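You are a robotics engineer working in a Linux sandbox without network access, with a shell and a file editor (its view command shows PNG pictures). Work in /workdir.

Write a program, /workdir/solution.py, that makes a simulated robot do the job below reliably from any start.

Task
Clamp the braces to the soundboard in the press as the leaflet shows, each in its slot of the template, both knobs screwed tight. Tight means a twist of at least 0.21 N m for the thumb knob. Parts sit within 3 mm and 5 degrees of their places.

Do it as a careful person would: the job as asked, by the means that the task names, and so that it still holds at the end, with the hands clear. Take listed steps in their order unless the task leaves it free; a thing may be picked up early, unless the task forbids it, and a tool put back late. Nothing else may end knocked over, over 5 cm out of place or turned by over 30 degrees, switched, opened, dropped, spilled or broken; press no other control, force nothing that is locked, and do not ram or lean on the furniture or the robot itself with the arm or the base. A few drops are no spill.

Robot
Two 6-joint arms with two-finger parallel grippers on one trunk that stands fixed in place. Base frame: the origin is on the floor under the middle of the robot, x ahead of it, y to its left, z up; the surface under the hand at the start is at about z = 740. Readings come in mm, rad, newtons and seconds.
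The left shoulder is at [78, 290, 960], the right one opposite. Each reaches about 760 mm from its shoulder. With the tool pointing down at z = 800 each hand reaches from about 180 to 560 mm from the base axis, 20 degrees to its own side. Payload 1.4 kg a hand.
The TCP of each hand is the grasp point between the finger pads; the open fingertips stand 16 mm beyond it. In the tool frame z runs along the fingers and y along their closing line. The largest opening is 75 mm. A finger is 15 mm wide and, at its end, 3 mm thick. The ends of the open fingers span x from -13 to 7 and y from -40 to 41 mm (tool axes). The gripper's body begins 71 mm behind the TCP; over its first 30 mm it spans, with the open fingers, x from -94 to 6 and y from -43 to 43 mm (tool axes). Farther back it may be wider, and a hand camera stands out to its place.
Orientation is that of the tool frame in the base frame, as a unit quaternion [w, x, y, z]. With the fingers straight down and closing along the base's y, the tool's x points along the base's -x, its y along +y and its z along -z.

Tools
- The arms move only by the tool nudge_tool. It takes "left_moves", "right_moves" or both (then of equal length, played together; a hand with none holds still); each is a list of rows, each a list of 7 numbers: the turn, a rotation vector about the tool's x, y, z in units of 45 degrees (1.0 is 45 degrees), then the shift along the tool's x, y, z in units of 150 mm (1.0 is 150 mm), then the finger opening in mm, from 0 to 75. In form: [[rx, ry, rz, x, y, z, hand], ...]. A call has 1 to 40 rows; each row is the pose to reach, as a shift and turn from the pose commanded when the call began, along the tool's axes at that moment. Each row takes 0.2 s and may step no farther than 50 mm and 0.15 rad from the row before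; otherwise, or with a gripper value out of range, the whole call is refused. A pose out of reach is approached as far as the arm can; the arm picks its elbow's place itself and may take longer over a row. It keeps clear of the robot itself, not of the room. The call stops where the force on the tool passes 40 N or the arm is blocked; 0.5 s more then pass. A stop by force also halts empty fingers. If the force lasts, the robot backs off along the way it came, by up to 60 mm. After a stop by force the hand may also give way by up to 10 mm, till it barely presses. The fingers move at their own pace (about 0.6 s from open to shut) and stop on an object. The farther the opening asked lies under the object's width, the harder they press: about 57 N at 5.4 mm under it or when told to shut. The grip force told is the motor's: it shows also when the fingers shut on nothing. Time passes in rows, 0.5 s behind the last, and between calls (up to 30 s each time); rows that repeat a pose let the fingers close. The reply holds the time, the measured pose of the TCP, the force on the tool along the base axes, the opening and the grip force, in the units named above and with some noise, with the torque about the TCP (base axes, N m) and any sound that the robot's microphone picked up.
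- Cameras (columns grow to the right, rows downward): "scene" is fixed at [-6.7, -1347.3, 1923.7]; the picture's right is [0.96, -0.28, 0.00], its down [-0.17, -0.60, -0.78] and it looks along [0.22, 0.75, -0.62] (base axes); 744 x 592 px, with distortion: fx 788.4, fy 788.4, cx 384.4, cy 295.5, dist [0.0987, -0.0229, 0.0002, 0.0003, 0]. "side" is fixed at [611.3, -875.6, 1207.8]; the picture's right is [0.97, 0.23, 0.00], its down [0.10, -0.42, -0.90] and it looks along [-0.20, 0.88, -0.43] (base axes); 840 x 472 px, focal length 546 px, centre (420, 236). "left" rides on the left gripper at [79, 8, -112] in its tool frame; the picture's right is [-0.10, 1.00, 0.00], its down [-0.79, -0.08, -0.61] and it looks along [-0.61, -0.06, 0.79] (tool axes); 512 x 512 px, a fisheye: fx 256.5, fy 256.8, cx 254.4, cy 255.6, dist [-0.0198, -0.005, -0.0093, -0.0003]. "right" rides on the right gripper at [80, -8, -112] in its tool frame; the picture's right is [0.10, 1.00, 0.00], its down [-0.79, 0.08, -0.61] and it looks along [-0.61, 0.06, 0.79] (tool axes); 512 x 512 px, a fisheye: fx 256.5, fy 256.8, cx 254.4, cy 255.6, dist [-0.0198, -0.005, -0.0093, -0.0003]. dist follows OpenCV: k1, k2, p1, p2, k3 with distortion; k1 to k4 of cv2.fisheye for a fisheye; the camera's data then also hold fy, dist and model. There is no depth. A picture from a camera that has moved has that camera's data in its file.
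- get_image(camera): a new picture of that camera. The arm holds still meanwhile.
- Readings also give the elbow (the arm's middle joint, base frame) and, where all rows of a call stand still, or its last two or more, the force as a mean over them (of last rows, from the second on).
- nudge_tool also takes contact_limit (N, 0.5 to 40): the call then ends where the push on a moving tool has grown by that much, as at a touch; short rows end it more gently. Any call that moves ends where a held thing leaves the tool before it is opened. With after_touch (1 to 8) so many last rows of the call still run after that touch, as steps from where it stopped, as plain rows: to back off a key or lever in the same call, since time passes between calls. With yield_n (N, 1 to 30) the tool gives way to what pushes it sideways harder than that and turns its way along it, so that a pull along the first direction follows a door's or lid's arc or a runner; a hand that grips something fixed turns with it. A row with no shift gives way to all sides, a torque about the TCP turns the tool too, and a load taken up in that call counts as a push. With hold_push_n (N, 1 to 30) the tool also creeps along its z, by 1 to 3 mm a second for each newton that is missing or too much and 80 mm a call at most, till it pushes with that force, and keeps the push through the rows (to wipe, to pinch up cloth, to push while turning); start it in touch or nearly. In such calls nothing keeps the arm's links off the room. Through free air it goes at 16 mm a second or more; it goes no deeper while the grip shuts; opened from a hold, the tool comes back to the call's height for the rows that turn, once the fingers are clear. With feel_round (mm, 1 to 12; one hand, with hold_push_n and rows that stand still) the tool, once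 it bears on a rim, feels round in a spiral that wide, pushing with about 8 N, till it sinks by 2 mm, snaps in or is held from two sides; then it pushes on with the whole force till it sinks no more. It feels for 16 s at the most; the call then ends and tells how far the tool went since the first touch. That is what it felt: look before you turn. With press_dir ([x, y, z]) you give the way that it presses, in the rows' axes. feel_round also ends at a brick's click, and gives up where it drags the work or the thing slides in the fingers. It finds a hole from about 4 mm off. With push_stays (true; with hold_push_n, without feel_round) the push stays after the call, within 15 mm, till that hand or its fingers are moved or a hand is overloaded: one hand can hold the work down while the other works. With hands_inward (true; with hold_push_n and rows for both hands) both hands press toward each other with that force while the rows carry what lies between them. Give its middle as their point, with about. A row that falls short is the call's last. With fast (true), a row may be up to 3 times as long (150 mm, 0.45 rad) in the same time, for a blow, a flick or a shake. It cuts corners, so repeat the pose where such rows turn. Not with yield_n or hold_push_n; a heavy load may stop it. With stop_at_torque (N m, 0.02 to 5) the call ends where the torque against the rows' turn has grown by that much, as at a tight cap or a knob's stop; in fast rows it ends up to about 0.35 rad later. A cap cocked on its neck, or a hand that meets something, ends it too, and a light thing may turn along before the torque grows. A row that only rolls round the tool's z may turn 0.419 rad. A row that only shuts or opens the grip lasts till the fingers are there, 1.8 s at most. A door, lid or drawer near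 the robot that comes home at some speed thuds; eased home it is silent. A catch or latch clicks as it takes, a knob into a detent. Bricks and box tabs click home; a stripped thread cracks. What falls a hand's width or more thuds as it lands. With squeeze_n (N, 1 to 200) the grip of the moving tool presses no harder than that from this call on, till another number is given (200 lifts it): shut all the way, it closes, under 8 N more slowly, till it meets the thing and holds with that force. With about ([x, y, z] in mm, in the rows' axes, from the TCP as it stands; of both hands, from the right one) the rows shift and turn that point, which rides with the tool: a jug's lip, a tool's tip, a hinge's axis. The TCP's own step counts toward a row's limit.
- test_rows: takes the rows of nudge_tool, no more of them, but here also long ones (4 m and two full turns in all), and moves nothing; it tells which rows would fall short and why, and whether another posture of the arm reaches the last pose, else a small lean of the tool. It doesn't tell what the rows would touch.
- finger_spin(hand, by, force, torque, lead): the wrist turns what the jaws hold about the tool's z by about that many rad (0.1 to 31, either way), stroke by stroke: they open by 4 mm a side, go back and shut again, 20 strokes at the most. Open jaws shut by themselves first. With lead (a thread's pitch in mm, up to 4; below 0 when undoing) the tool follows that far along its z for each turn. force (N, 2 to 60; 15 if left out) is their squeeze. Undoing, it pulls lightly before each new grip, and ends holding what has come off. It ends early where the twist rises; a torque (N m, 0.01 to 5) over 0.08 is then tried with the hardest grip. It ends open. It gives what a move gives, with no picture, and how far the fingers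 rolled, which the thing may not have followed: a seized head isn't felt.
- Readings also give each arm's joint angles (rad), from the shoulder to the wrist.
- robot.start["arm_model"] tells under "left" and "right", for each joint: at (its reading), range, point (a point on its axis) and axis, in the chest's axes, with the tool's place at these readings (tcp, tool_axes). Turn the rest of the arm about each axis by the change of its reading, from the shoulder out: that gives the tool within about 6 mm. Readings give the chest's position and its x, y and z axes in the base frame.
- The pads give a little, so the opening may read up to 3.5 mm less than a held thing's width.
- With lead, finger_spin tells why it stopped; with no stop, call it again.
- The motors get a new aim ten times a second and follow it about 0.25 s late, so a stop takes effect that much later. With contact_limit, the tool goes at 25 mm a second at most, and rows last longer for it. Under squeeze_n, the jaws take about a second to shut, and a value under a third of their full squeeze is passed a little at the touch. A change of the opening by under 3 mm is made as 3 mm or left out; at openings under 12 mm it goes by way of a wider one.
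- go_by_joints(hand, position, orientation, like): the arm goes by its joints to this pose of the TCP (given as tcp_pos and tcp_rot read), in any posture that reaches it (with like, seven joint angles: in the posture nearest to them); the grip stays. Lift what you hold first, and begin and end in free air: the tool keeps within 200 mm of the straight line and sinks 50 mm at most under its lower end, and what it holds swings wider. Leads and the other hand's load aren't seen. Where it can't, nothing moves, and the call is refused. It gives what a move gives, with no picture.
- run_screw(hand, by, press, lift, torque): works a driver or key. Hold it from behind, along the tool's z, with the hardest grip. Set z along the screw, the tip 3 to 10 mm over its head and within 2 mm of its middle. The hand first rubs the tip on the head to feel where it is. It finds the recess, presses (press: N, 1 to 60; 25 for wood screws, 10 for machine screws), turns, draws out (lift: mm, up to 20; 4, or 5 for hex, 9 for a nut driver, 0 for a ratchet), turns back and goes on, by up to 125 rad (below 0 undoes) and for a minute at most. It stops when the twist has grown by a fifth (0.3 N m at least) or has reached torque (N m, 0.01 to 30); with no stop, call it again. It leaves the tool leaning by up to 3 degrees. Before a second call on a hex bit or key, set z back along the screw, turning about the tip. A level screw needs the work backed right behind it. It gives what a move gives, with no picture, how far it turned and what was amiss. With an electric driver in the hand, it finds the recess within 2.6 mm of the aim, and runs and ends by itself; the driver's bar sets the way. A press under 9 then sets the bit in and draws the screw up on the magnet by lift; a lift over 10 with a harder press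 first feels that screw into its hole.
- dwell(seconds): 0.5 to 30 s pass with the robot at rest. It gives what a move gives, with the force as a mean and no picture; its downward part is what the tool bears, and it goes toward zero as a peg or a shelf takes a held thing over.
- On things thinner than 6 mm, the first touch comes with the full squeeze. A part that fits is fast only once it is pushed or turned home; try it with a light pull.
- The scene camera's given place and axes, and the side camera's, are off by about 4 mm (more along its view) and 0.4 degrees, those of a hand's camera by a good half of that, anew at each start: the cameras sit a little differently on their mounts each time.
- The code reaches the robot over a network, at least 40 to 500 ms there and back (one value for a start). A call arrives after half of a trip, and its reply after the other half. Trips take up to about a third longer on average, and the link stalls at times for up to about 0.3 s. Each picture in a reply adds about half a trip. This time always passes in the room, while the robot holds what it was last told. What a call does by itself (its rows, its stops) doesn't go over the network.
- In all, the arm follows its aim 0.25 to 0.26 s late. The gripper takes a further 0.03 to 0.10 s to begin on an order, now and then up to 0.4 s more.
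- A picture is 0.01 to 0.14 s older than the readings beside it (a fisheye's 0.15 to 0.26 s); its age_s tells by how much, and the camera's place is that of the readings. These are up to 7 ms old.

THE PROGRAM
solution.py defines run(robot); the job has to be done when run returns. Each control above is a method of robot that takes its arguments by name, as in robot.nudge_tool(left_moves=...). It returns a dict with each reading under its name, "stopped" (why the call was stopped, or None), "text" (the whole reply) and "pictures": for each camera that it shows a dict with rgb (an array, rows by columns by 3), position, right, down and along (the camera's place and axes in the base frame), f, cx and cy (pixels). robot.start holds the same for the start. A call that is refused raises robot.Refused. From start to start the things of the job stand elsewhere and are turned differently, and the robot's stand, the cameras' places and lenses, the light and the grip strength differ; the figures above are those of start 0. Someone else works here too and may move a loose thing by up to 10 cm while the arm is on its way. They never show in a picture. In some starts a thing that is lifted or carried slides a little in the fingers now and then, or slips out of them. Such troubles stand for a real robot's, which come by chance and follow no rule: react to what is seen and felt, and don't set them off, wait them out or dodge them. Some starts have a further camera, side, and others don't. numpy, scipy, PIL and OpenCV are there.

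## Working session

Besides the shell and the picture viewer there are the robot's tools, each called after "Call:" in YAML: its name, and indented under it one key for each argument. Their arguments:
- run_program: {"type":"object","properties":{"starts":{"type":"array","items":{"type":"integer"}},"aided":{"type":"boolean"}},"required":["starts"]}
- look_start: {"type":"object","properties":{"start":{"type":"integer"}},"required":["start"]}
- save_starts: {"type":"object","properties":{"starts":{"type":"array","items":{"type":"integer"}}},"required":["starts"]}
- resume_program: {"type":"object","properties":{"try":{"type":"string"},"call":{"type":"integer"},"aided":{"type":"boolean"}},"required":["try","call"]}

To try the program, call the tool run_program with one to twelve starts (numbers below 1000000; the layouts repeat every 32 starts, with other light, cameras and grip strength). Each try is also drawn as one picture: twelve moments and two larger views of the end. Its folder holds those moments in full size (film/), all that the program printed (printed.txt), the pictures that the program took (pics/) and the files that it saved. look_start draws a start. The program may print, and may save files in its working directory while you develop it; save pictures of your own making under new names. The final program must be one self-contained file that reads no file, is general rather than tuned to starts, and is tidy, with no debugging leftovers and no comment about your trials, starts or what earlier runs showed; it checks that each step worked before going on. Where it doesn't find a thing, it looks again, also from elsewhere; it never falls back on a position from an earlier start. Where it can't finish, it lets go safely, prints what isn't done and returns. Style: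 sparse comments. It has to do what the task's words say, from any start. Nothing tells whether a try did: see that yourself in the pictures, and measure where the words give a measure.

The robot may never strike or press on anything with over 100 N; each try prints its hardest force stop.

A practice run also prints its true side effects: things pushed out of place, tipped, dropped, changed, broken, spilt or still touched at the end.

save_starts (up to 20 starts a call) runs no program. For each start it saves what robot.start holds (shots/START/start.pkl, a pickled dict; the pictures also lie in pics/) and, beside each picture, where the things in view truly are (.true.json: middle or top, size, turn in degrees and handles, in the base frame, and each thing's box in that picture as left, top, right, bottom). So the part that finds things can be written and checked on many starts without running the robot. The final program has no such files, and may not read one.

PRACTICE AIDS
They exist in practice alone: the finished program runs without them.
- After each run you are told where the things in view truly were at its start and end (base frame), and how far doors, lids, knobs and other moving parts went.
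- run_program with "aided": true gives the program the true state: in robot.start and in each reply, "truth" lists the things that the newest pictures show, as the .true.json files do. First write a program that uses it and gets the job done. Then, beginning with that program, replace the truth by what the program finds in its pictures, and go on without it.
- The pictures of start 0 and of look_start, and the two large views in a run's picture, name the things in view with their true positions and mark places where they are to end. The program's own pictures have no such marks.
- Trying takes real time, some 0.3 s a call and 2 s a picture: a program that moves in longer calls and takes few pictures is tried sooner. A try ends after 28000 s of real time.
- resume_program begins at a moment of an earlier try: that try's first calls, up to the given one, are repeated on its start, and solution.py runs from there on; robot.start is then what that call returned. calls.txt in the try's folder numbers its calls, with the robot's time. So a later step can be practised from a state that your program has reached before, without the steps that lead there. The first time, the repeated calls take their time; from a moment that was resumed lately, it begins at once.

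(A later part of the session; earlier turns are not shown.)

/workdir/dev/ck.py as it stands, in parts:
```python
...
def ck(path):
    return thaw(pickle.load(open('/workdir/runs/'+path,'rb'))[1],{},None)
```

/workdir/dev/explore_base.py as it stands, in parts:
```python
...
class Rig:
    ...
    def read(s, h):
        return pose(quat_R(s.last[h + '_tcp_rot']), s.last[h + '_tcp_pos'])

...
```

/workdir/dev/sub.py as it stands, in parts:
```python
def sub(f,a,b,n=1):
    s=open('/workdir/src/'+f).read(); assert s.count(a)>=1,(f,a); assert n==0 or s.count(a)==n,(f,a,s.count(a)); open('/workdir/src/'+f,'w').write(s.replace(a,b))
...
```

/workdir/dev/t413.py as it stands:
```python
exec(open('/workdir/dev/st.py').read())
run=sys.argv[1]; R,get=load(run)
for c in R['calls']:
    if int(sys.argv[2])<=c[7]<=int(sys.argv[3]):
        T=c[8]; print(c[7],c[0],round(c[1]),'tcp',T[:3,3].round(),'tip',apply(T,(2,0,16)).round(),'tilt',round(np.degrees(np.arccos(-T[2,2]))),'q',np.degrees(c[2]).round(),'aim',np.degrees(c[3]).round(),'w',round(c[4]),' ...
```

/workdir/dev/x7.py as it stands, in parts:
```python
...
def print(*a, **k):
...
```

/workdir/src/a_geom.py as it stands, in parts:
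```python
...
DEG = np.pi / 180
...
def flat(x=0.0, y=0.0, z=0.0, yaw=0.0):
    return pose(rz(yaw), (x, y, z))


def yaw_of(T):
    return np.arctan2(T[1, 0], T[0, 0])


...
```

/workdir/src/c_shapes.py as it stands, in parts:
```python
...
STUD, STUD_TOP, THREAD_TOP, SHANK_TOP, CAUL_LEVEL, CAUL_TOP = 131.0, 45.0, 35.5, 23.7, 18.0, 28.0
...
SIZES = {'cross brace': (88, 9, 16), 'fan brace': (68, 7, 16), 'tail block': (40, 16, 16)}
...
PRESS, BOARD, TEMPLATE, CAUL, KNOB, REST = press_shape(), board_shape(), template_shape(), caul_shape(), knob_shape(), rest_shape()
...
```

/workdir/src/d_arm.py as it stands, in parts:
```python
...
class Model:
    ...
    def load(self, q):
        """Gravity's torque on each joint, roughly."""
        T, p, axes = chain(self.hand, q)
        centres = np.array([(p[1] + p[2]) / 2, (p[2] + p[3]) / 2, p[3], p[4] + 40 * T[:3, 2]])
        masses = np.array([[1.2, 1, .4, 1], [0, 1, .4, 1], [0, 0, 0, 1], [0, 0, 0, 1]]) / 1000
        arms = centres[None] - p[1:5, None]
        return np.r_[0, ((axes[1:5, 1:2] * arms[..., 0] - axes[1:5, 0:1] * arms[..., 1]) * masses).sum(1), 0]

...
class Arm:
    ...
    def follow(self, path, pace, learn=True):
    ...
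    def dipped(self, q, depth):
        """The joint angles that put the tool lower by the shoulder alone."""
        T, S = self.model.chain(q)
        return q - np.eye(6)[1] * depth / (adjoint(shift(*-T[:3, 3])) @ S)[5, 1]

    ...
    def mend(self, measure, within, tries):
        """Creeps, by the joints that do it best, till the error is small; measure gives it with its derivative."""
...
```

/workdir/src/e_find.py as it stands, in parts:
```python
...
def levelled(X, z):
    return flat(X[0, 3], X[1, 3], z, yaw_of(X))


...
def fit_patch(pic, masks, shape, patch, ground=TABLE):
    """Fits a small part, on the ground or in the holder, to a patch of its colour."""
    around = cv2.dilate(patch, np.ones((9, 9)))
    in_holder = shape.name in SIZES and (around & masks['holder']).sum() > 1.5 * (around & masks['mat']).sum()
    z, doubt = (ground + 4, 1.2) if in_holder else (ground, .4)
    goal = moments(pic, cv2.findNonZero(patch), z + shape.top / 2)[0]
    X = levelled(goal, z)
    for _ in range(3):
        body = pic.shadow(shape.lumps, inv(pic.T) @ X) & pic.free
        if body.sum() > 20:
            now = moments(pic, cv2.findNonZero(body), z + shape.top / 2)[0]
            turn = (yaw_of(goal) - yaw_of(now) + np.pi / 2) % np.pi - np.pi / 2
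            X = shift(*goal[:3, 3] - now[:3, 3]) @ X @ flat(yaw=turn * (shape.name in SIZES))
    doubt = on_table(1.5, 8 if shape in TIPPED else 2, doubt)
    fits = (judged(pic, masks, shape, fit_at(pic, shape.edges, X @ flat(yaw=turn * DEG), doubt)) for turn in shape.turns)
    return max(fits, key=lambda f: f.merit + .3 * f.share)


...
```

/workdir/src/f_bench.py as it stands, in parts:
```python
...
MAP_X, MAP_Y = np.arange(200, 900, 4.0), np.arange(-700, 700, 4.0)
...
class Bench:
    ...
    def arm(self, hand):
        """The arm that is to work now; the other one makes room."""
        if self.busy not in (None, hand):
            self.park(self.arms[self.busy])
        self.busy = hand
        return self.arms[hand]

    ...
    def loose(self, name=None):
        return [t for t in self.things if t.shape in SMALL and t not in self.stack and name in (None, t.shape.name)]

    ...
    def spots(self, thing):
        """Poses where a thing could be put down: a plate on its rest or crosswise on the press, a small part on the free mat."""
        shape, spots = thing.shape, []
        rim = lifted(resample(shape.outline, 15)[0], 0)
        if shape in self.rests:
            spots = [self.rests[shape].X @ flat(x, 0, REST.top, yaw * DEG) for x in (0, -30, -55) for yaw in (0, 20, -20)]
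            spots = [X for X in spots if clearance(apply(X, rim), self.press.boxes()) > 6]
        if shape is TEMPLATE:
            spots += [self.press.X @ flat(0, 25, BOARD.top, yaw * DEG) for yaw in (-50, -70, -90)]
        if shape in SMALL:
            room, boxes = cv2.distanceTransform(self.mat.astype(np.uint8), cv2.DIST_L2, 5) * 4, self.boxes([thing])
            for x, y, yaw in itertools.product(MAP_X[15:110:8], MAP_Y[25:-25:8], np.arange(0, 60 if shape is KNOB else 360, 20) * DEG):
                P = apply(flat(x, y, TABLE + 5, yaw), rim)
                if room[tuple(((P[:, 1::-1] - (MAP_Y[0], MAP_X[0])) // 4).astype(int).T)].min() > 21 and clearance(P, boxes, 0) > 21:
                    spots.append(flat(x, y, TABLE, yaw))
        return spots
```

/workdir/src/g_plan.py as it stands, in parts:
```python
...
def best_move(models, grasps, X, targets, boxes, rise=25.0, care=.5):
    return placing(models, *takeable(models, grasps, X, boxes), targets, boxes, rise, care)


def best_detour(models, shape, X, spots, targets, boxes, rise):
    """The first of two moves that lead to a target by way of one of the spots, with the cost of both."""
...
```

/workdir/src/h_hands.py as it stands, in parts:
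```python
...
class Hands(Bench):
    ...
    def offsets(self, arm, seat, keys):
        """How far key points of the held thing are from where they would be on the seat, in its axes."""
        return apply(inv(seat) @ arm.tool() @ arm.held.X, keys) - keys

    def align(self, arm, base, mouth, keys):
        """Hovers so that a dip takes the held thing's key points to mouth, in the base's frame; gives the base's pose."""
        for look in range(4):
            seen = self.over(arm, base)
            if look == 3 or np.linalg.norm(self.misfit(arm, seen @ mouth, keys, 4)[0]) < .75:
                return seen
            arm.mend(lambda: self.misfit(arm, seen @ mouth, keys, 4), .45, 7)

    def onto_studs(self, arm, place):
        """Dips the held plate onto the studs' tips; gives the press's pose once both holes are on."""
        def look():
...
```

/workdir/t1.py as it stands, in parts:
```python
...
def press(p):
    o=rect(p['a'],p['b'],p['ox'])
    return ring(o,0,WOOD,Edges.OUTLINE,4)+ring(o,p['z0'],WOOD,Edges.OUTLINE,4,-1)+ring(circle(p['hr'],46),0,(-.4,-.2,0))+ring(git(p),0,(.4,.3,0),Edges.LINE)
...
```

```bash
cd /workdir; python3 - <<'E'
exec(open('dev/sub.py').read())
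sub('e_find.py',"""    X = levelled(goal, z)
    for _ in range(3):""","""    X = flat(*goal[:2, 3], z, yaw_of(goal) * (shape.name in SIZES))
    for _ in range(3):""")
sub('f_bench.py',"""            for x, y, yaw in itertools.product(MAP_X[15:110:8], MAP_Y[25:-25:8], np.arange(0, 60 if shape is KNOB else 360, 20) * DEG):
""","""            yaws = np.arange(-60, 61, 30) if shape is KNOB else np.arange(0, 360, 20)
            for x, y, yaw in itertools.product(MAP_X[15:110:8], MAP_Y[25:-25:8], yaws * DEG):
""")
sub('h_hands.py',"""                return seen
            arm.mend(lambda""","""                return seen
            sunk = -self.offsets(arm, seen @ mouth, keys)[:, 2].mean()
            if sunk > 2:  # it would push against the side of a stud
                arm.follow([arm.dipped(arm.q, -sunk - 5)], .2, False)
            arm.mend(lambda""")
E
cat dev/tknob.py; cat > dev/t415.py <<'E'
exec(open('/workdir/dev/st.py').read())
for run in sys.argv[1:]:
    b=ck(run+'/ck_12.pkl'); b.__class__=Job
    for t in b.loose('knob'):
        t.X=flat(*t.X[:3,3])
        for x in (STUD,-STUD):
            targets=[b.press.X@flat(x,0,THREAD_TOP,yaw) for yaw in np.arange(0,360,15)*DEG]
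            boxes=b.boxes([t]); t0=time.time()
            d=best_move(b.models,KNOB.grasps,t.X,targets,boxes,20,1.0)
            s=f'{run} {t.X[:2,3].round()} {x} direct {d and (round(d.cost,1),d.hand,d.grasp.tilt)}'
            if not d or d.cost>3:
                m=best_detour(b.models,KNOB,t.X,b.spots(t),targets,boxes,20)
                s+=f' detour {m and (round(m.cost,1),m.hand,m.grasp.tilt,m.to[:2,3].round(),round(yaw_of(m.to)/DEG))} {time.time()-t0:.1f}s'
            print(s,flush=True)
E
python3 dev/t415.py 063_start392 063_start396 063_start401 063_start395
```

```text
import re,glob,numpy as np
rows=[]
for d in sorted(glob.glob('/workdir/runs/05[2-9]_start*')+glob.glob('/workdir/runs/06*_start*')):
    try: L=open(d+'/log.txt').read().split('\n')
    except: continue
    for k,l in enumerate(L):
        m=re.search(r'c(\d+) p(\d+)\] took @(\d+),(-?\d+) lean \d+ knob (\w+) tilt (\S+) .*width (\S+)',l)
        if not m or 'put [' in L[k+1]: continue
        n=next((j for j in range(k+1,len(L)) if 'proud' in L[j] or '##' in L[j]),k)
        seg=L[k+1:n]; keys=[np.array(re.search(r'keys \[(.*?)\]',s)[1].split(),float) for s in seg if 'keys' in s]
        if not keys: print(d[-12:],L[n][:120]); continue
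        last=keys[-1].reshape(2,3).mean(0); sh=re.search(r'shares \[(.*?),',[s for s in seg if 'keys' in s][0])[1]
        rubs=[s for s in seg if 'rub' in s]
        rows.append((float(m[6]),d[-12:],m[5][0],float(m[7]),sh,len(keys),rubs[0].count('[')-2 if rubs else 0,last.round(1),L[n].split('] ')[1][:22]))
for r in sorted(rows,key=lambda r:r[0]):
    if r[0]>=40 or r[5]>2 or np.hypot(*r[7][:2])>2.5 or r[6]>1: print(*r)
import collections; print(collections.Counter(r[0] for r in rows))
063_start392 [713. 183.] 131.0 direct None detour (np.float64(2.1), 'left', 50, array([356., 360.]), 60) 1.8s
063_start392 [713. 183.] -131.0 direct None detour (np.float64(2.1), 'left', 50, array([ 356., -120.]), -30) 1.9s
063_start392 [404. 447.] 131.0 direct (np.float64(0.9), 'left', 30)
063_start392 [404. 447.] -131.0 direct None detour (np.float64(1.0), 'left', 5, array([356., 136.]), 60) 2.4s
063_start396 [565. 188.] 131.0 direct (np.float64(0.8), 'left', 25)
063_start396 [565. 188.] -131.0 direct None detour (np.float64(0.7), 'left', 25, array([292.,  40.]), -60) 2.6s
063_start396 [504. 405.] 131.0 direct (np.float64(0.7), 'left', 25)
063_start396 [504. 405.] -131.0 direct None detour (np.float64(0.5), 'left', 0, array([292.,  40.]), -60) 2.8s
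063_start401 [523. 485.] 131.0 direct (np.float64(1.2), 'left', 35)
063_start401 [523. 485.] -131.0 direct None detour (np.float64(1.0), 'left', 20, array([356.,  72.]), -30) 2.4s
063_start401 [689. 465.] 131.0 direct (np.float64(3.2), 'left', 40) detour (np.float64(2.2), 'left', 50, array([356., 328.]), 30) 1.7s
063_start401 [689. 465.] -131.0 direct None detour (np.float64(1.8), 'left', 50, array([ 356., -120.]), -60) 1.8s
063_start395 [390. 312.] 131.0 direct (np.float64(0.8), 'left', 25)
063_start395 [390. 312.] -131.0 direct None detour (np.float64(2.0), 'left', 25, array([420., -88.]), -30) 2.0s
063_start395 [417. 466.] 131.0 direct (np.float64(0.8), 'left', 25)
063_start395 [417. 466.] -131.0 direct None detour (np.float64(2.0), 'left', 25, array([420., -88.]), -60) 2.1s
```

```bash
cd /workdir; python3 dev/t413.py 063_start396 611 618 | cut -c1-230; python3 - <<'E'
import pickle,numpy as np
R=pickle.load(open('/workdir/runs/063_start396/rec.pkl','rb'))
for s in R['sends']:
    if 613<=s['call']<=617: print(s['call'],s['hand'],np.degrees(s['aims']).round()[[0,-1]],np.degrees(s['q']).round())
E
grep -c "out of reach" runs/05[789]_start*/log.txt runs/063*/log.txt | grep -v ":0"; grep -B12 "knob does not go in" runs/063_start401/log.txt | cut -c1-220;  grep -B6 -A5 "missed the" runs/063_start401/log.txt runs/063_start389/log.txt runs/063_start414/log.txt -h | cut -c1-220
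```

```text
611 left 1182 tcp [295. -25. 804.] tip [292. -29. 789.] tilt 25 q [ 47.  34. 101.  44.  62. -79.] aim [ 47.  39. 104.  37.  62. -79.] w 40 F [ 1. -1. -0.]
612 left 1188 tcp [283. 497. 936.] tip [282. 496. 920.] tilt 1 q [-43.  16.  97.  73.  86.  -8.] aim [ 47.  34. 102.  44.  62. -79.] w 40 F [-0. -0. -2.]
613 left 1190 tcp [267. 510. 940.] tip [265. 508. 924.] tilt 1 q [-47.  16.  97.  74.  86.  -4.] aim [-43.  16.  96.  74.  86.  -7.] w 40 F [-0.  2. -0.]
614 right 1195 tcp [323. -59. 881.] tip [324. -61. 865.] tilt 1 q [ 51.  23.  99.  57.  89. -65.] aim [-44.  14.  97.  68.  90.   0.] w 75 F [-1.  1.  2.]
615 right 1197 tcp [289. -21. 800.] tip [290. -23. 784.] tilt 1 q [ 60.  32. 106.  42.  89. -71.] aim [ 51.  25.  99.  57.  88. -66.] w 75 F [-1.  0. -1.]
617 right 1198 tcp [289. -18. 799.] tip [291. -19. 783.] tilt 1 q [ 60.  32. 106.  41.  89. -72.] aim [ 59.  31. 105.  42.  89. -72.] w 48 F [1. 0. 1.]
618 right 1200 tcp [290. -18. 799.] tip [291. -19. 783.] tilt 1 q [ 60.  32. 106.  41.  89. -72.] aim [ 60.  32. 106.  41.  89. -72.] w 56 F [-1. -2.  1.]
613 left [[ 47.  31.  99.  48.  62. -79.]
 [-47.  16.  97.  74.  86.  -4.]] [-47.  16.  97.  74.  86.  -4.]
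615 right [[ 60.  26.  99.  55.  88. -73.]
 [ 59.  31. 105.  42.  89. -72.]] [ 60.  32. 106.  42.  89. -71.]
617 right [[ 60.  33. 106.  41.  90. -72.]
 [ 60.  35. 106.  38.  89. -71.]] [ 60.  32. 106.  41.  89. -72.]
runs/063_start396/log.txt:1
[899s c518 p140] scan [341. -69.] []
[908s c522 p141] scan [540. 429.] ['knob17@688,465 0.73']
[926s c531 p143] took @678,459 lean 0 knob left tilt 50 [ 0.    0.   11.12] span 30 width 29.4 calls 9
[942s c537 p143] put [  0.    0.    0.7 356.  -24.  740. ]
[967s c549 p145] took @360,-26 lean 0 knob right tilt 25 [0.   0.   9.93] span 30 width 27.9 calls 10
[974s c554 p146]    mend 3 [-0.32 -0.03 -0.18 -0.23  0.   -0.02]
[977s c557 p147]    mend 2 [-0.56 -0.27  0.05 -0.2   0.    0.  ]
[977s c558 p148]    keys [ 2.12  0.51 15.57  2.13  0.23 15.65] shares [0.85, 0.14, 0.09, 0.19, 0.93]
[980s c559 p148]    rub True [-1.3 -0.3  2.9]: [-1.3 -0.3  2.9]
[984s c560 p148]    rub True [-1.3 -0.3  2.9]: [-0.9  1.4  0. ]
[984s c561 p149]    keys [-3.57  0.39  1.49 -3.57  1.03  1.76] shares [0.76, 0.3, 0.09, 0.17, 0.84]
[986s c562 p149]    keys [ 0.86 -0.13 15.7   0.86 -0.06 15.6 ] shares [0.76, 0.3, 0.09, 0.17, 0.84]
[986s c562 p149] ## Trouble: the knob does not go in
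[639s c366 p102]    rub True [-0.9  0.4  3.5]: [-0.9  0.4  3.5]
[650s c369 p102]    rub True [-0.9  0.4  3.5]: [1.2 0.1 0.6] [-0.4 -1.2  0.6] [-0.8 -1.4 -0.1]
[650s c370 p103]    keys [-0.8  -1.24 -0.03 -0.8  -1.48  0.35] shares [0.29, 0.41, 0.38, 0.43, 0.93]
[658s c375 p104] proud fan brace 0.1 [0.86, 0.87] []
[658s c375 p104] done fan brace 3 real 549
[661s c377 p105] scan [ 298. -312.] ['tail16@334,-308 0.72']
[674s c384 p106] ## Trouble: the fingers missed the tail block
[684s c390 p107] press [585.97 -21.85] 88.7 [0.87] []
[687s c392 p108] scan [ 285. -309.] ['tail16@353,-243 0.77']
[687s c392 p108] again tail block [  -0.01   -0.      1.65  333.05 -308.23  742.12] []
[690s c394 p109] scan [ 318. -249.] ['tail16@353,-244 0.86']
[704s c402 p111] took @356,-255 lean 0 tail block right tilt 25 [-6.    0.   12.43] span 16.0 width 14.8 calls 8
--
[492s c301 p83]    rub True [ 0.7 -0.2  3.7]: [ 0.7 -0.2  3.7]
[496s c302 p83]    rub True [ 0.7 -0.2  3.7]: [-1.9 -0.2  0.2]
[496s c303 p84]    keys [0.3  0.62 0.36 0.3  0.99 0.08] shares [0.47, 0.24, 0.23, 0.16, 0.93]
[503s c308 p85] proud fan brace -0.2 [0.95, 0.91] []
[503s c308 p85] done fan brace 1 real 423
[506s c310 p86] scan [ 501. -206.] ['fan 16@645,-168 0.91']
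[526s c322 p87] ## Trouble: the fingers missed the fan brace
[534s c327 p88] press [534.02  30.61] 88.8 [0.84] []
[537s c329 p89] scan [ 465. -212.] ['fan 16@645,-167 0.87']
[537s c329 p89] again fan brace [   0.      0.      1.59  645.02 -166.37  739.48] []
[539s c331 p90] scan [ 495. -205.] ['fan 16@645,-170 0.87']
[562s c344 p92] took @640,-172 lean 0 fan brace right tilt 35 [ 0.    0.   13.01] span 68.0 width 66.9 calls 13
--
[139s c78 p22]    keys [-0.02 -0.7  25.34  0.59 -0.6   7.5 ] shares [0.5, 0.56, 0.51, 0.94, 0.9]
[146s c80 p23]    keys [ 0.18 -0.46 24.66  0.37 -0.62 14.74] shares [0.75, 0.9, 0.9, 0.89, 0.89]
[154s c82 p24]    keys [-0.55 -0.53 22.49 -0.55 -0.55 22.41] shares [0.9, 0.9, 0.9, 0.89, 0.89]
[161s c84 p25]    keys [-0.11 -0.63 19.57 -0.11 -0.5  18.79] shares [0.94, 0.94, 0.94, 0.94, 0.87]
[172s c90 p26] proud soundboard 1.2 [0.81, 0.91, 0.39, 0.42, 0.32] []
[172s c90 p26] done the soundboard real 134
[196s c103 p27] ## Trouble: the fingers missed the template
[205s c109 p28] press [530.56 -15.84] 89.2 [0.85] []
[208s c111 p29] again template [  -0.     -0.      0.06  472.17 -280.3   764.26] []
[224s c121 p31] took @447,-251 lean 0 template right tilt 25 [-25.    32.7    1.93] span 55.8 width 54.1 calls 10
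[237s c129 p32]    mend 6 [-0.11  0.18 -0.06  0.    0.06  0.  ]
[240s c132 p33]    mend 2 [-0.59  0.33  0.29  0.    0.    0.  ]
```

```bash
cd /workdir; python3 dev/tknob.py | tail -32 | cut -c1-150
```

```text
40.0 063_start404 l 29.5 0.91 2 1 [ 1.2 -0.9 -0.2] proud knob 0.1 [0.97, 
45.0 052_start278 l 29.4 0.64 2 2 [-0.8 -0.7 -0. ] proud knob 0.4 [0.97, 
45.0 052_start287 l 30.0 0.68 2 2 [-1.9  0.6 -0.9] proud knob 0.3 [0.95, 
45.0 057_start308 l 29.9 0.58 2 1 [-0.9  0.2 -0.3] proud knob 0.4 [0.93, 
45.0 057_start334 l 29.3 0.69 2 2 [-0.6 -0.1 -0.5] proud knob -0.0 [0.95,
45.0 058_start342 l 29.5 0.51 2 1 [-1.6 -0.5 -0.5] proud knob 0.4 [0.97, 
45.0 058_start351 l 30.1 0.56 4 4 [-2.2  0.8  0.4] proud knob -0.2 [0.93,
50.0 052_start272 l 29.4 0.66 2 2 [-0.9  0.4 -0.5] proud knob 0.3 [0.96, 
50.0 052_start282 r 29.6 0.58 2 1 [ 0.4  0.4 -0.1] proud knob 0.6 [0.99, 
50.0 052_start284 l 29.4 0.5 2 1 [-0.9 -0.4 -0.5] proud knob 0.2 [0.96, 
50.0 056_start289 l 29.2 0.62 2 2 [-0.6 -0.5 -0.4] proud knob 0.1 [0.95, 
50.0 056_start292 l 29.7 0.69 2 2 [ 0.6  0.2 -0.2] proud knob 0.3 [0.86, 
50.0 056_start300 l 27.8 0.36 4 4 [ 1.2 -0.3  1.2] proud knob 0.2 [0.95, 
50.0 056_start306 l 29.7 0.66 2 2 [ 1.  -0.7  0. ] proud knob 0.1 [0.73, 
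50.0 057_start296 l 27.9 0.53 2 2 [-1.3  0.5 -1.2] proud knob 0.3 [0.92, 
50.0 057_start327 l 29.2 0.7 2 1 [-0.4  0.4 -0.3] proud knob 0.0 [0.9, 1
50.0 057_start336 l 27.8 0.68 2 2 [ 0.   0.6 -0.5] proud knob 0.1 [0.95, 
50.0 058_start346 r 29.8 0.54 2 2 [-0.3  0.5 -0.4] proud knob 0.7 [0.98, 
50.0 058_start348 l 29.8 0.61 2 1 [-1.2 -0.1 -0.5] proud knob 0.6 [0.97, 
50.0 058_start350 l 29.9 0.46 2 2 [-0.5  0.4 -0.2] proud knob 0.2 [0.79, 
50.0 058_start364 l 29.0 0.3 2 1 [-0.2  0.9  0.3] proud knob 0.2 [0.95, 
50.0 059_start356 l 29.9 0.69 2 2 [ 0.5  0.2 -0.3] proud knob 0.1 [0.84, 
50.0 059_start360 l 28.0 0.58 2 4 [ 4.9 -1.6  1.4] ## Trouble: the knob i
50.0 059_start368 l 27.7 0.68 2 1 [ 0.2  0.5 -0.2] proud knob 0.1 [0.88, 
50.0 059_start370 l 30.0 0.61 4 4 [ 0.3 -0.7  0.2] proud knob -0.1 [0.95,
50.0 059_start378 r 30.0 0.44 2 2 [-0.7  0.3 -0.7] proud knob 0.7 [0.99, 
50.0 060_start360 l 29.7 0.46 12 4 [ 0.2 -0.3 13.3] ## Trouble: the knob d
50.0 060_start360 l 28.7 0.32 3 3 [-0.7 -0.5 14.5] ## Trouble: the knob d
50.0 060_start360 l 28.0 0.72 3 3 [2.  0.1 9.4] ## Trouble: the knob d
50.0 060_start360 l 29.0 0.62 12 4 [-1.2 -1.4 18.7] ## Trouble: the knob d
50.0 060_start360 l 28.0 0.66 14 1 [ 2.6 -0.2  1. ] ## Trouble: the knob i
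Counter({25.0: 30, 20.0: 26, 50.0: 24, 30.0: 18, 40.0: 16, 35.0: 9, 15.0: 9, 0.0: 7, 45.0: 6})
```

```bash
cd /workdir; grep -h "again tail" runs/*/log.txt | grep -v "\[\]$" | cut -c1-160 | tail -40; echo; grep -l "held thing left\|slipped out" runs/0[3-6]*/log.txt | while read f; do grep -H -B1 -A4 "held thing left\|slipped out" $f | grep -E "again (tail|fan|cross)" | cut -c1-170; done | tail -20
```

```text
[2238s c1261 p512] again tail block [  -0.09   -0.02   -2.96  508.66 -340.99  833.89] [([476, -429, 748], -160, 0)]
[2509s c1295 p521] again tail block [   0.01    0.04    2.65  552.02 -103.9   828.46] [([619, -196, 748], 126, 0)]
[2565s c1323 p529] again tail block [ -0.     0.02   2.91 516.88 -50.06 830.09] [([585, -119, 753], 125, 18)]
[2691s c1386 p551] again tail block [  -0.     -0.      2.26  584.35 -122.93  740.27] [([264, -220, 748], -100, 0)]
[1383s c741 p237] again tail block [  -0.01    0.      2.58  552.2  -344.7   825.37] [([470, -577, 748], 128, 90)]
[2878s c1655 p626] again tail block [   0.04   -0.01    2.78  567.76 -221.08  830.59] [([530, -334, 748], -43, 0)]
[2933s c1685 p634] again tail block [  -0.     -0.01    2.89  578.93 -189.11  831.61] [([447, -298, 752], 75, 87)]
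[2152s c1308 p451] again tail block [ -0.01  -0.02   3.08 555.97 -79.47 827.16] [([611, -208, 748], -39, 0)]
[2197s c1335 p459] again tail block [  0.01  -0.     3.04 546.74 -74.89 821.92] [([587, -187, 748], -42, 90)]
[2894s c1697 p625] again tail block [   0.2    -0.13    2.56  481.25 -531.96  886.86] [([688, -507, 748], 58, 180)]
[2991s c1744 p635] again tail block [  -0.01    0.05   -2.6   448.17 -490.01  821.97] [([289, -252, 748], -101, 90)]
[3254s c1888 p666] again tail block [   0.      0.      0.35  452.   -216.    740.  ] [([451, -222, 748], -162, 90)]
[3333s c1998 p840] again tail block [   0.01    0.01    3.12  583.11 -119.92  820.35] [([393, -235, 748], 34, 90)]
[3614s c2144 p873] again tail block [   0.      0.      3.14  548.   -216.    740.  ] [([555, -203, 748], 2, 90)]
[2503s c1378 p470] again tail block [   0.01    0.01    3.13  539.47 -162.3   777.97] [([556, -183, 779], -13, 23)]
[1960s c1199 p433] again tail block [   0.      0.     -3.    279.73 -162.31  741.06] [([307, -114, 748], -171, 0)]
[2047s c1248 p445] again tail block [  0.01   0.01   3.13 531.26 -63.18 813.03] [([319, -260, 748], -129, 90)]
[2291s c1493 p595] again tail block [  -0.      0.     -3.12  534.9  -200.04  781.96] [([535, -211, 777], -178, 42)]
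[2820s c1656 p635] again tail block [   0.01   -0.02    2.52  476.32 -356.68  838.51] [([386, -449, 752], -68, 85)]
[2909s c1704 p651] again tail block [   0.     -0.      1.95  379.49 -455.44  740.07] [([302, -289, 748], 65, 90)]
[2930s c1384 p460] again tail block [ -0.01  -0.01   3.13 530.41 -65.37 814.3 ] [([582, -97, 772], -1, 0)]
[2948s c1631 p636] again tail block [  0.01   0.01  -3.12 528.6  -55.76 799.73] [([558, -137, 751], -178, 40)]
[3090s c1712 p673] again tail block [   0.     -0.     -3.09  551.23 -138.85  740.19] [([558, -137, 751], -178, 40)]
[3142s c1739 p682] again tail block [  0.01   0.01  -3.13 528.72 -57.46 813.73] [([551, -146, 748], -142, 180)]
[1681s c883 p232] again tail block [   0.01   -0.02    2.35  523.97 -351.48  836.4 ] [([462, -474, 748], 95, 90)]
[1809s c951 p252] again tail block [   0.02   -0.02    2.77  580.42 -212.71  827.35] [([356, -246, 748], -59, 90)]
[1391s c759 p221] again tail block [  -0.03    0.03    3.14  326.21 -474.23  899.72] [([396, -532, 748], -151, 0)]
[1504s c824 p241] again tail block [  -0.1    -0.03   -2.81  498.67 -385.    830.62] [([292, -189, 748], -102, 0)]
[1531s c825 p234] again tail block [   0.01    0.      3.12  583.15 -120.2   821.23] [([367, -238, 748], 21, 180)]
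[2300s c1237 p343] again tail block [   0.      0.01    3.14  538.49 -160.88  794.67] [([418, -245, 748], -179, 90)]
[1211s c710 p187] again tail block [  0.01   0.    -3.09 455.63 -92.26 852.5 ] [([402, -127, 748], 178, 0)]
[1314s c773 p207] again tail block [  0.01   0.     3.14 532.1  -63.65 821.34] [([295, -122, 748], -120, 90)]
[1564s c859 p268] again tail block [   0.01   -0.01    2.14  415.32 -423.33  836.02] [([351, -468, 755], -83, 0)]
[1671s c921 p288] again tail block [   0.01   -0.01    2.62  490.29 -333.99  835.25] [([439, -413, 748], -58, 0)]
[1765s c975 p307] again tail block [   0.      0.      2.09  324.   -408.    740.  ] [([293, -272, 748], 80, 0)]
[2307s c1062 p277] again tail block [  -0.05    0.01   -3.04  654.32 -194.69  828.31] [([703, -311, 748], 9, 0)]
[2446s c1127 p297] again tail block [ -0.02  -0.01   3.13 531.7  -64.63 814.72] [([299, -150, 748], 60, 0)]
[1624s c831 p228] again tail block [  -0.11   -0.02   -3.01  525.77 -265.38  829.47] [([493, -410, 748], 168, 0)]
[1774s c907 p248] again tail block [ -0.01  -0.01  -3.13 524.64 -55.62 821.49] [([562, -191, 748], 176, 0)]
[1885s c966 p267] again tail block [   0.     0.     1.4  292.  -248.   753.8] [([297, -216, 748], -121, 0)]

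runs/037_start116/log.txt-[614s c368 p91] again fan brace [  -0.     -0.      2.8   294.96 -313.1   795.84] [([519, -55, 774], -83, 0), ([288, -311, 748], 160, 0), ([485,
runs/040_start128/log.txt-[276s c170 p57] again cross brace [  0.     0.    -0.79 386.33   7.59 804.32] [([244, -252, 748], 46, 0), ([368, -18, 744], 94, 90)]
runs/049_start217/log.txt-[429s c230 p66] again cross brace [  -0.01    0.      1.4   666.61 -576.91  742.12] []
runs/051_start35/log.txt-[259s c128 p41] again cross brace [  -0.02    0.01    2.77  396.32 -606.    802.3 ] []
runs/051_start35/log.txt-[340s c167 p49] again cross brace [  -0.02   -0.      2.49  401.29 -600.6   799.37] []
runs/051_start35/log.txt-[404s c200 p57] again cross brace [  -0.01    0.02    2.88  396.9  -606.26  798.73] []
runs/051_start35/log.txt-[437s c216 p61] again fan brace [  -0.02    0.      2.46  523.99 -593.96  798.77] []
runs/051_start35/log.txt-[468s c231 p65] again cross brace [  -0.02   -0.      2.55  397.13 -602.56  800.92] []
runs/051_start35/log.txt-[500s c248 p69] again cross brace [  -0.01    0.01    3.04  405.3  -602.27  797.46] []
runs/051_start38/log.txt-[177s c104 p37] again cross brace [  -0.02    0.01    2.45  393.   -532.24  802.32] []
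runs/051_start38/log.txt-[203s c120 p41] again cross brace [  -0.02    0.01    2.84  395.66 -537.42  800.38] []
runs/051_start38/log.txt-[302s c180 p53] again cross brace [  -0.     -0.02   -3.14  395.63 -508.16  799.67] []
runs/051_start44/log.txt-[274s c163 p49] again cross brace [  -0.      0.03    2.78  581.12 -571.78  798.85] []
runs/051_start57/log.txt-[222s c124 p45] again fan brace [  -0.02    0.01    2.42  390.38 -608.8   800.61] []
runs/051_start62/log.txt-[407s c245 p62] again fan brace [   0.02    0.01   -3.14  518.51 -477.47  796.41] []
runs/051_start62/log.txt-[466s c283 p70] again cross brace [  -0.01   -0.01    2.2   589.12 -608.06  796.83] []
```

```bash
cd /workdir; for f in runs/0[4-6]*/log.txt; do grep -q "test drop\|TOSS" $f && continue; grep -H -B1 -A3 "held thing left\|slipped out" $f | grep -E "took|left the tool|slipped|again|scan" | cut -c6-175 ; done | grep -A3 -E "took.*(tail|fan|cross)" | head -70
```

```text
040_start128/log.txt-[259s c156 p52] took @258,-94 lean 0 cross brace left tilt 10 [ 0.    0.   11.34] span 9.0 width 8.1 calls 8
040_start128/log.txt:[261s c157 p52] ## Trouble: the left arm was stopped: stopped in row 6 (left hand): the held thing left the tool; the commanded pose is now the measu
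040_start128/log.txt-[276s c170 p57] scan [386.   8.] ['cros9@368,-15 0.87']
040_start128/log.txt-[276s c170 p57] again cross brace [  0.     0.    -0.79 386.33   7.59 804.32] [([244, -252, 748], 46, 0), ([368, -18, 744], 94, 90)]
--
051_start35/log.txt-[286s c141 p44] took @591,-591 lean 24 fan brace right tilt 30 [ 0.    0.   10.72] span 7.0 width 5.9 calls 11
051_start35/log.txt-[340s c167 p49] again cross brace [  -0.02   -0.      2.49  401.29 -600.6   799.37] []
051_start35/log.txt:[340s c167 p49] TRY cro9 kind (0, 58) tilt 48 r 453 err [-1.7 -1.3 -0.1] FAIL the cross brace slipped out of the finge [(9, array([-5.,  1.]))]
051_start35/log.txt-[344s c169 p50] scan [ 350. -558.] ['cros9@402,-603 0.90']
051_start35/log.txt-[361s c178 p52] took @400,-599 lean 0 cross brace right tilt 48 [0.   0.   6.55] span 16.0 width 14.8 calls 9
051_start35/log.txt-[404s c200 p57] again cross brace [  -0.01    0.02    2.88  396.9  -606.26  798.73] []
051_start35/log.txt:[404s c200 p57] TRY cro9 kind (0, 48) tilt 48 r 447 err [-1.9  0.7  0.7] FAIL the cross brace slipped out of the finge [(9, array([-6.,  1.]))]
051_start35/log.txt-[407s c202 p58] scan [ 426. -532.] ['fan 7@520,-599 0.90']
--
051_start38/log.txt-[231s c138 p44] took @400,-447 lean 24 fan brace right tilt 30 [ 0.    0.   10.72] span 7.0 width 5.9 calls 16
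051_start38/log.txt-[302s c180 p53] again cross brace [  -0.     -0.02   -3.14  395.63 -508.16  799.67] []
051_start38/log.txt:[302s c180 p53] TRY cro9 kind (0, 48) tilt 48 r 393 err [ 0.9  0.6 -0.8] FAIL the cross brace slipped out of the finge [(9, array([-4.,  8.]))]
051_start38/log.txt-[305s c182 p54] scan [ 428. -422.] ['cros16@492,-450 0.92']
051_start38/log.txt-[319s c190 p56] took @487,-448 lean 24 cross brace right tilt 30 [ 0.    0.   11.13] span 9.0 width 7.8 calls 8
051_start44/log.txt-[274s c163 p49] again cross brace [  -0.      0.03    2.78  581.12 -571.78  798.85] []
051_start44/log.txt:[274s c163 p49] TRY cro9 kind (0, 58) tilt 48 r 590 err [2.9 0.2 1. ] FAIL the cross brace slipped out of the finge [(9, array([-11.,   5.]))]
051_start44/log.txt-[276s c165 p50] scan [ 460. -510.] ['cros9@588,-578 0.91']
051_start44/log.txt-[291s c175 p52] took @577,-573 lean 0 cross brace right tilt 48 [0.   0.   6.55] span 16.0 width 14.8 calls 10
051_start57/log.txt-[222s c124 p45] again fan brace [  -0.02    0.01    2.42  390.38 -608.8   800.61] []
051_start57/log.txt:[222s c124 p45] TRY fan7 kind (0, 48) tilt 48 r 449 err [-0.6 -0.8  1.2] FAIL the fan brace slipped out of the fingers [(7, array([-3., -1.]))]
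051_start57/log.txt-[225s c126 p46] scan [ 561. -478.] ['cros16@722,-542 0.91']
--
051_start62/log.txt-[426s c257 p65] took @611,-595 lean 0 cross brace right tilt 48 [0.   0.   6.55] span 16.0 width 14.8 calls 10
051_start62/log.txt-[466s c283 p70] again cross brace [  -0.01   -0.01    2.2   589.12 -608.06  796.83] []
051_start62/log.txt:[466s c283 p70] TRY cro9 kind (0, 58) tilt 48 r 615 err [ 0.  -0.7 -1.3] FAIL the cross brace slipped out of the finge [(9, array([-1., -4.]))]
052_start283/log.txt:[807s c478 p134] ## Trouble: the left arm was stopped: stopped in row 10 (left hand): the held thing left the tool; the commanded pose is now the mea
```

```bash
cd /workdir; for f in runs/0[45][0-9]*/log.txt runs/063*/log.txt; do grep -q "test drop\|TOSS\|TRY" $f && continue; awk -v f=$(basename $(dirname $f)) '/\] took/{t=$0} /held thing left|slipped out/{print f, substr(t,1,75); print "     ", substr($0,1,110); p=5} p>0&&/again/{print "     ", substr($0,1,140); p=0}' $f; done | cut -c1-160 | tail -100
```

```text
040_start109 [844s c454 p117] took @354,-486 lean 0 tail block right tilt 30 [ 3.    0. 
      [920s c500 p127] ## Trouble: the right arm was stopped: stopped in row 10 (right hand): the held thing left th
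      [931s c507 p129] again caul [ -0.01  -0.03   1.57 389.53 -31.87 739.94] [([389, -33, 757], -90, 0)]
040_start113 [155s c87 p22] took @517,341 lean 0 soundboard left tilt 35 [91.96 16.73 -1
      [160s c88 p22] ## Trouble: the left arm was stopped: stopped in row 13 (left hand): the held thing left the to
040_start128 [259s c156 p52] took @258,-94 lean 0 cross brace left tilt 10 [ 0.    0.   
      [261s c157 p52] ## Trouble: the left arm was stopped: stopped in row 6 (left hand): the held thing left the to
      [276s c170 p57] again cross brace [  0.     0.    -0.79 386.33   7.59 804.32] [([244, -252, 748], 46, 0), ([368, -18, 744], 94, 90)]
040_start138 [931s c548 p146] took @530,569 lean 0 knob left tilt 30 [ 0.    0.   10.23]
      [1589s c849 p156] ## Trouble: the left arm was stopped: stopped in row 5 (left hand): the held thing left the 
043_start3 [94s c48 p16] took @585,224 lean 0 soundboard left tilt 25 [39.39 37.48 -2.
      [123s c63 p17] ## Trouble: the left arm was stopped: stopped in row 8 (left hand): the held thing left the too
      [131s c68 p18] again soundboard [  0.01  -0.     0.47 489.84 177.82 764.42] [([489, 182, 765], -153, 0)]
043_start3 [145s c76 p20] took @561,238 lean 0 soundboard left tilt 40 [91.96 16.73 -1
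      [267s c157 p39] ## Trouble: the left arm was stopped: stopped in row 5 (left hand): the held thing left the to
      [281s c163 p40] again soundboard [   0.01    0.      1.63  545.26 -117.68  764.36] [([544, -109, 765], -86, 0)]
043_start3 [145s c76 p20] took @561,238 lean 0 soundboard left tilt 40 [91.96 16.73 -1
      [302s c171 p41] ## Trouble: the left arm was stopped: stopped in row 5 (left hand): the held thing left the to
      [316s c177 p42] again soundboard [   0.01    0.      1.69  552.64 -117.52  765.01] [([552, -110, 765], -83, 0)]
045_start25 [109s c60 p18] took @436,206 lean 0 soundboard left tilt 35 [ 89.35 -25.03 
      [112s c61 p18] ## Trouble: the left arm was stopped: stopped in row 8 (left hand): the held thing left the too
      [117s c65 p19] again soundboard [ -0.    -0.01   0.02 376.06 167.52 765.83] [([381, 167, 765], -179, 0)]
045_start5 [102s c46 p16] took @576,327 lean 0 soundboard left tilt 25 [ 36.11 -36.92 
      [133s c60 p17] ## Trouble: the left arm was stopped: stopped in row 11 (left hand): the held thing left the to
      [142s c65 p18] again soundboard [  0.01  -0.     0.42 491.   366.73 764.34] [([488, 372, 765], -155, 0)]
048_start216 [990s c551 p151] took @324,-22 lean 0 knob right tilt 20 [0.   0.   9.59] s
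      [1347s c733 p176] ## Trouble: the right arm was stopped: stopped in row 8 (right hand): the held thing left th
      [1358s c740 p178] again knob [   0.01   -0.02   -0.01  457.76 -281.43  755.34] []
049_start217 [126s c65 p18] took @438,202 lean 0 soundboard left tilt 35 [ 89.35 -25.03 
      [169s c88 p24] ## Trouble: the left arm was stopped: stopped in row 34 (left hand): the held thing left the to
      [184s c94 p25] again soundboard [   0.01    0.01    1.58  533.01 -109.34  764.11] []
049_start217 [344s c188 p56] took @289,-28 lean 0 cross brace right tilt 30 [ 0.    0.  
      [413s c223 p64] ## Trouble: the right arm was stopped: stopped in row 1 (right hand): the held thing left the 
      [429s c230 p66] again cross brace [  -0.01    0.      1.4   666.61 -576.91  742.12] []
049_start226 [801s c413 p129] took @566,398 lean 0 knob left tilt 35 [ 0.    0.   10.51]
      [1499s c716 p139] ## Trouble: the left arm was stopped: stopped in row 5 (left hand): the held thing left the 
049_start227 [118s c65 p18] took @569,244 lean 0 soundboard left tilt 40 [91.96 16.73 -1
      [151s c81 p22] ## Trouble: the left arm was stopped: stopped in row 8 (left hand): the held thing left the too
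      [165s c87 p23] again soundboard [   0.13   -0.13    1.58  532.51 -119.29  788.24] []
052_start283 [745s c438 p125] took @665,-299 lean 0 tail block right tilt 35 [ 6.    0. 
      [807s c478 p134] ## Trouble: the left arm was stopped: stopped in row 10 (left hand): the held thing left the 
      [817s c485 p136] again caul [ -0.01  -0.     1.5  307.66  20.7  738.41] []
057_start323 [96s c52 p16] took @586,225 lean 0 soundboard left tilt 25 [39.39 37.48 -2.
      [122s c66 p17] ## Trouble: the left arm was stopped: stopped in row 8 (left hand): the held thing left the too
      [132s c72 p18] again soundboard [  0.01  -0.     0.5  488.13 174.16 764.59] []
057_start326 [894s c492 p133] took @568,405 lean 0 knob left tilt 40 [ 0.    0.   10.75]
      [1433s c723 p141] ## Trouble: the right arm was stopped: stopped in row 6 (right hand): the held thing left th
058_start345 [117s c68 p18] took @434,204 lean 0 soundboard left tilt 35 [ 89.35 -25.03 
      [137s c81 p22] ## Trouble: the left arm was stopped: stopped in row 6 (left hand): the held thing left the too
      [151s c87 p23] again soundboard [  -0.09    0.15    1.54  548.76 -104.87  787.87] []
058_start346 [103s c53 p16] took @396,129 lean 0 soundboard right tilt 35 [ 39.39 -37.48
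      [176s c79 p19] ## Trouble: the right arm was stopped: stopped in row 7 (right hand): the held thing left the t
      [192s c85 p20] again soundboard [  0.01  -0.    -0.1  368.36 170.7  764.52] []
058_start349 [874s c438 p120] took @350,97 lean 0 caul left tilt -10 [ 0.    0.   16.84]
      [938s c474 p129] ## Trouble: the left arm was stopped: stopped in row 12 (left hand): the held thing left the 
      [952s c481 p131] again knob [  0.    -0.01   1.14 380.31 470.87 797.86] []
058_start349 [1029s c526 p145] took @399,432 lean 0 knob left tilt 35 [ 0.    0.   10.51
      [1744s c818 p154] ## Trouble: the right arm was stopped: stopped in row 6 (right hand): the held thing left th
059_start353 [724s c390 p102] took @331,-356 lean 0 tail block right tilt 30 [-3.    0. 
      [779s c421 p110] ## Trouble: the left arm was stopped: stopped in row 13 (left hand): the held thing left the 
      [790s c428 p112] again caul [ -0.02  -0.01   1.56 376.83  13.25 737.11] []
059_start369 [123s c69 p18] took @521,342 lean 0 soundboard left tilt 35 [91.96 16.73 -1
      [126s c70 p18] ## Trouble: the left arm was stopped: stopped in row 8 (left hand): the held thing left the too
      [130s c74 p19] again soundboard [ -0.09  -0.13   0.66 486.79 200.41 760.39] []
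059_start370 [119s c67 p18] took @631,408 lean 0 soundboard left tilt 40 [84.82 32.57 -1
      [122s c68 p18] ## Trouble: the left arm was stopped: stopped in row 5 (left hand): the held thing left the too
      [130s c73 p19] again soundboard [  0.23  -0.05   0.33 567.86 306.82 764.35] []
059_start378 [99s c53 p16] took @411,201 lean 0 soundboard left tilt 5 [36.11 36.92 -4.0
      [106s c55 p16] ## Trouble: the left arm was stopped: stopped in row 6 (left hand): the held thing left the too
      [114s c60 p17] again soundboard [  0.03   0.05   0.56 304.52 167.62 764.41] []
063_start395 [1154s c596 p146] took @413,98 lean 0 knob right tilt 40 [ 0.    0.   10.75
      [2022s c989 p154] ## Trouble: the right arm was stopped: stopped in row 4 (right hand): the held thing left th
063_start396 
      [99s c50 p15] ## Trouble: the left arm was stopped: stopped in row 8 (left hand): the held thing left the tool
      [107s c55 p16] again soundboard [  0.01   0.     0.06 420.52 200.57 764.68] []
063_start396 [892s c469 p111] took @505,-574 lean 0 tail block right tilt 20 [ 3.    0. 
      [950s c503 p118] ## Trouble: the right arm was stopped: stopped in row 9 (right hand): the held thing left the
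      [963s c511 p120] again caul [ -0.02  -0.02   1.45 329.14 -64.72 738.64] []
```

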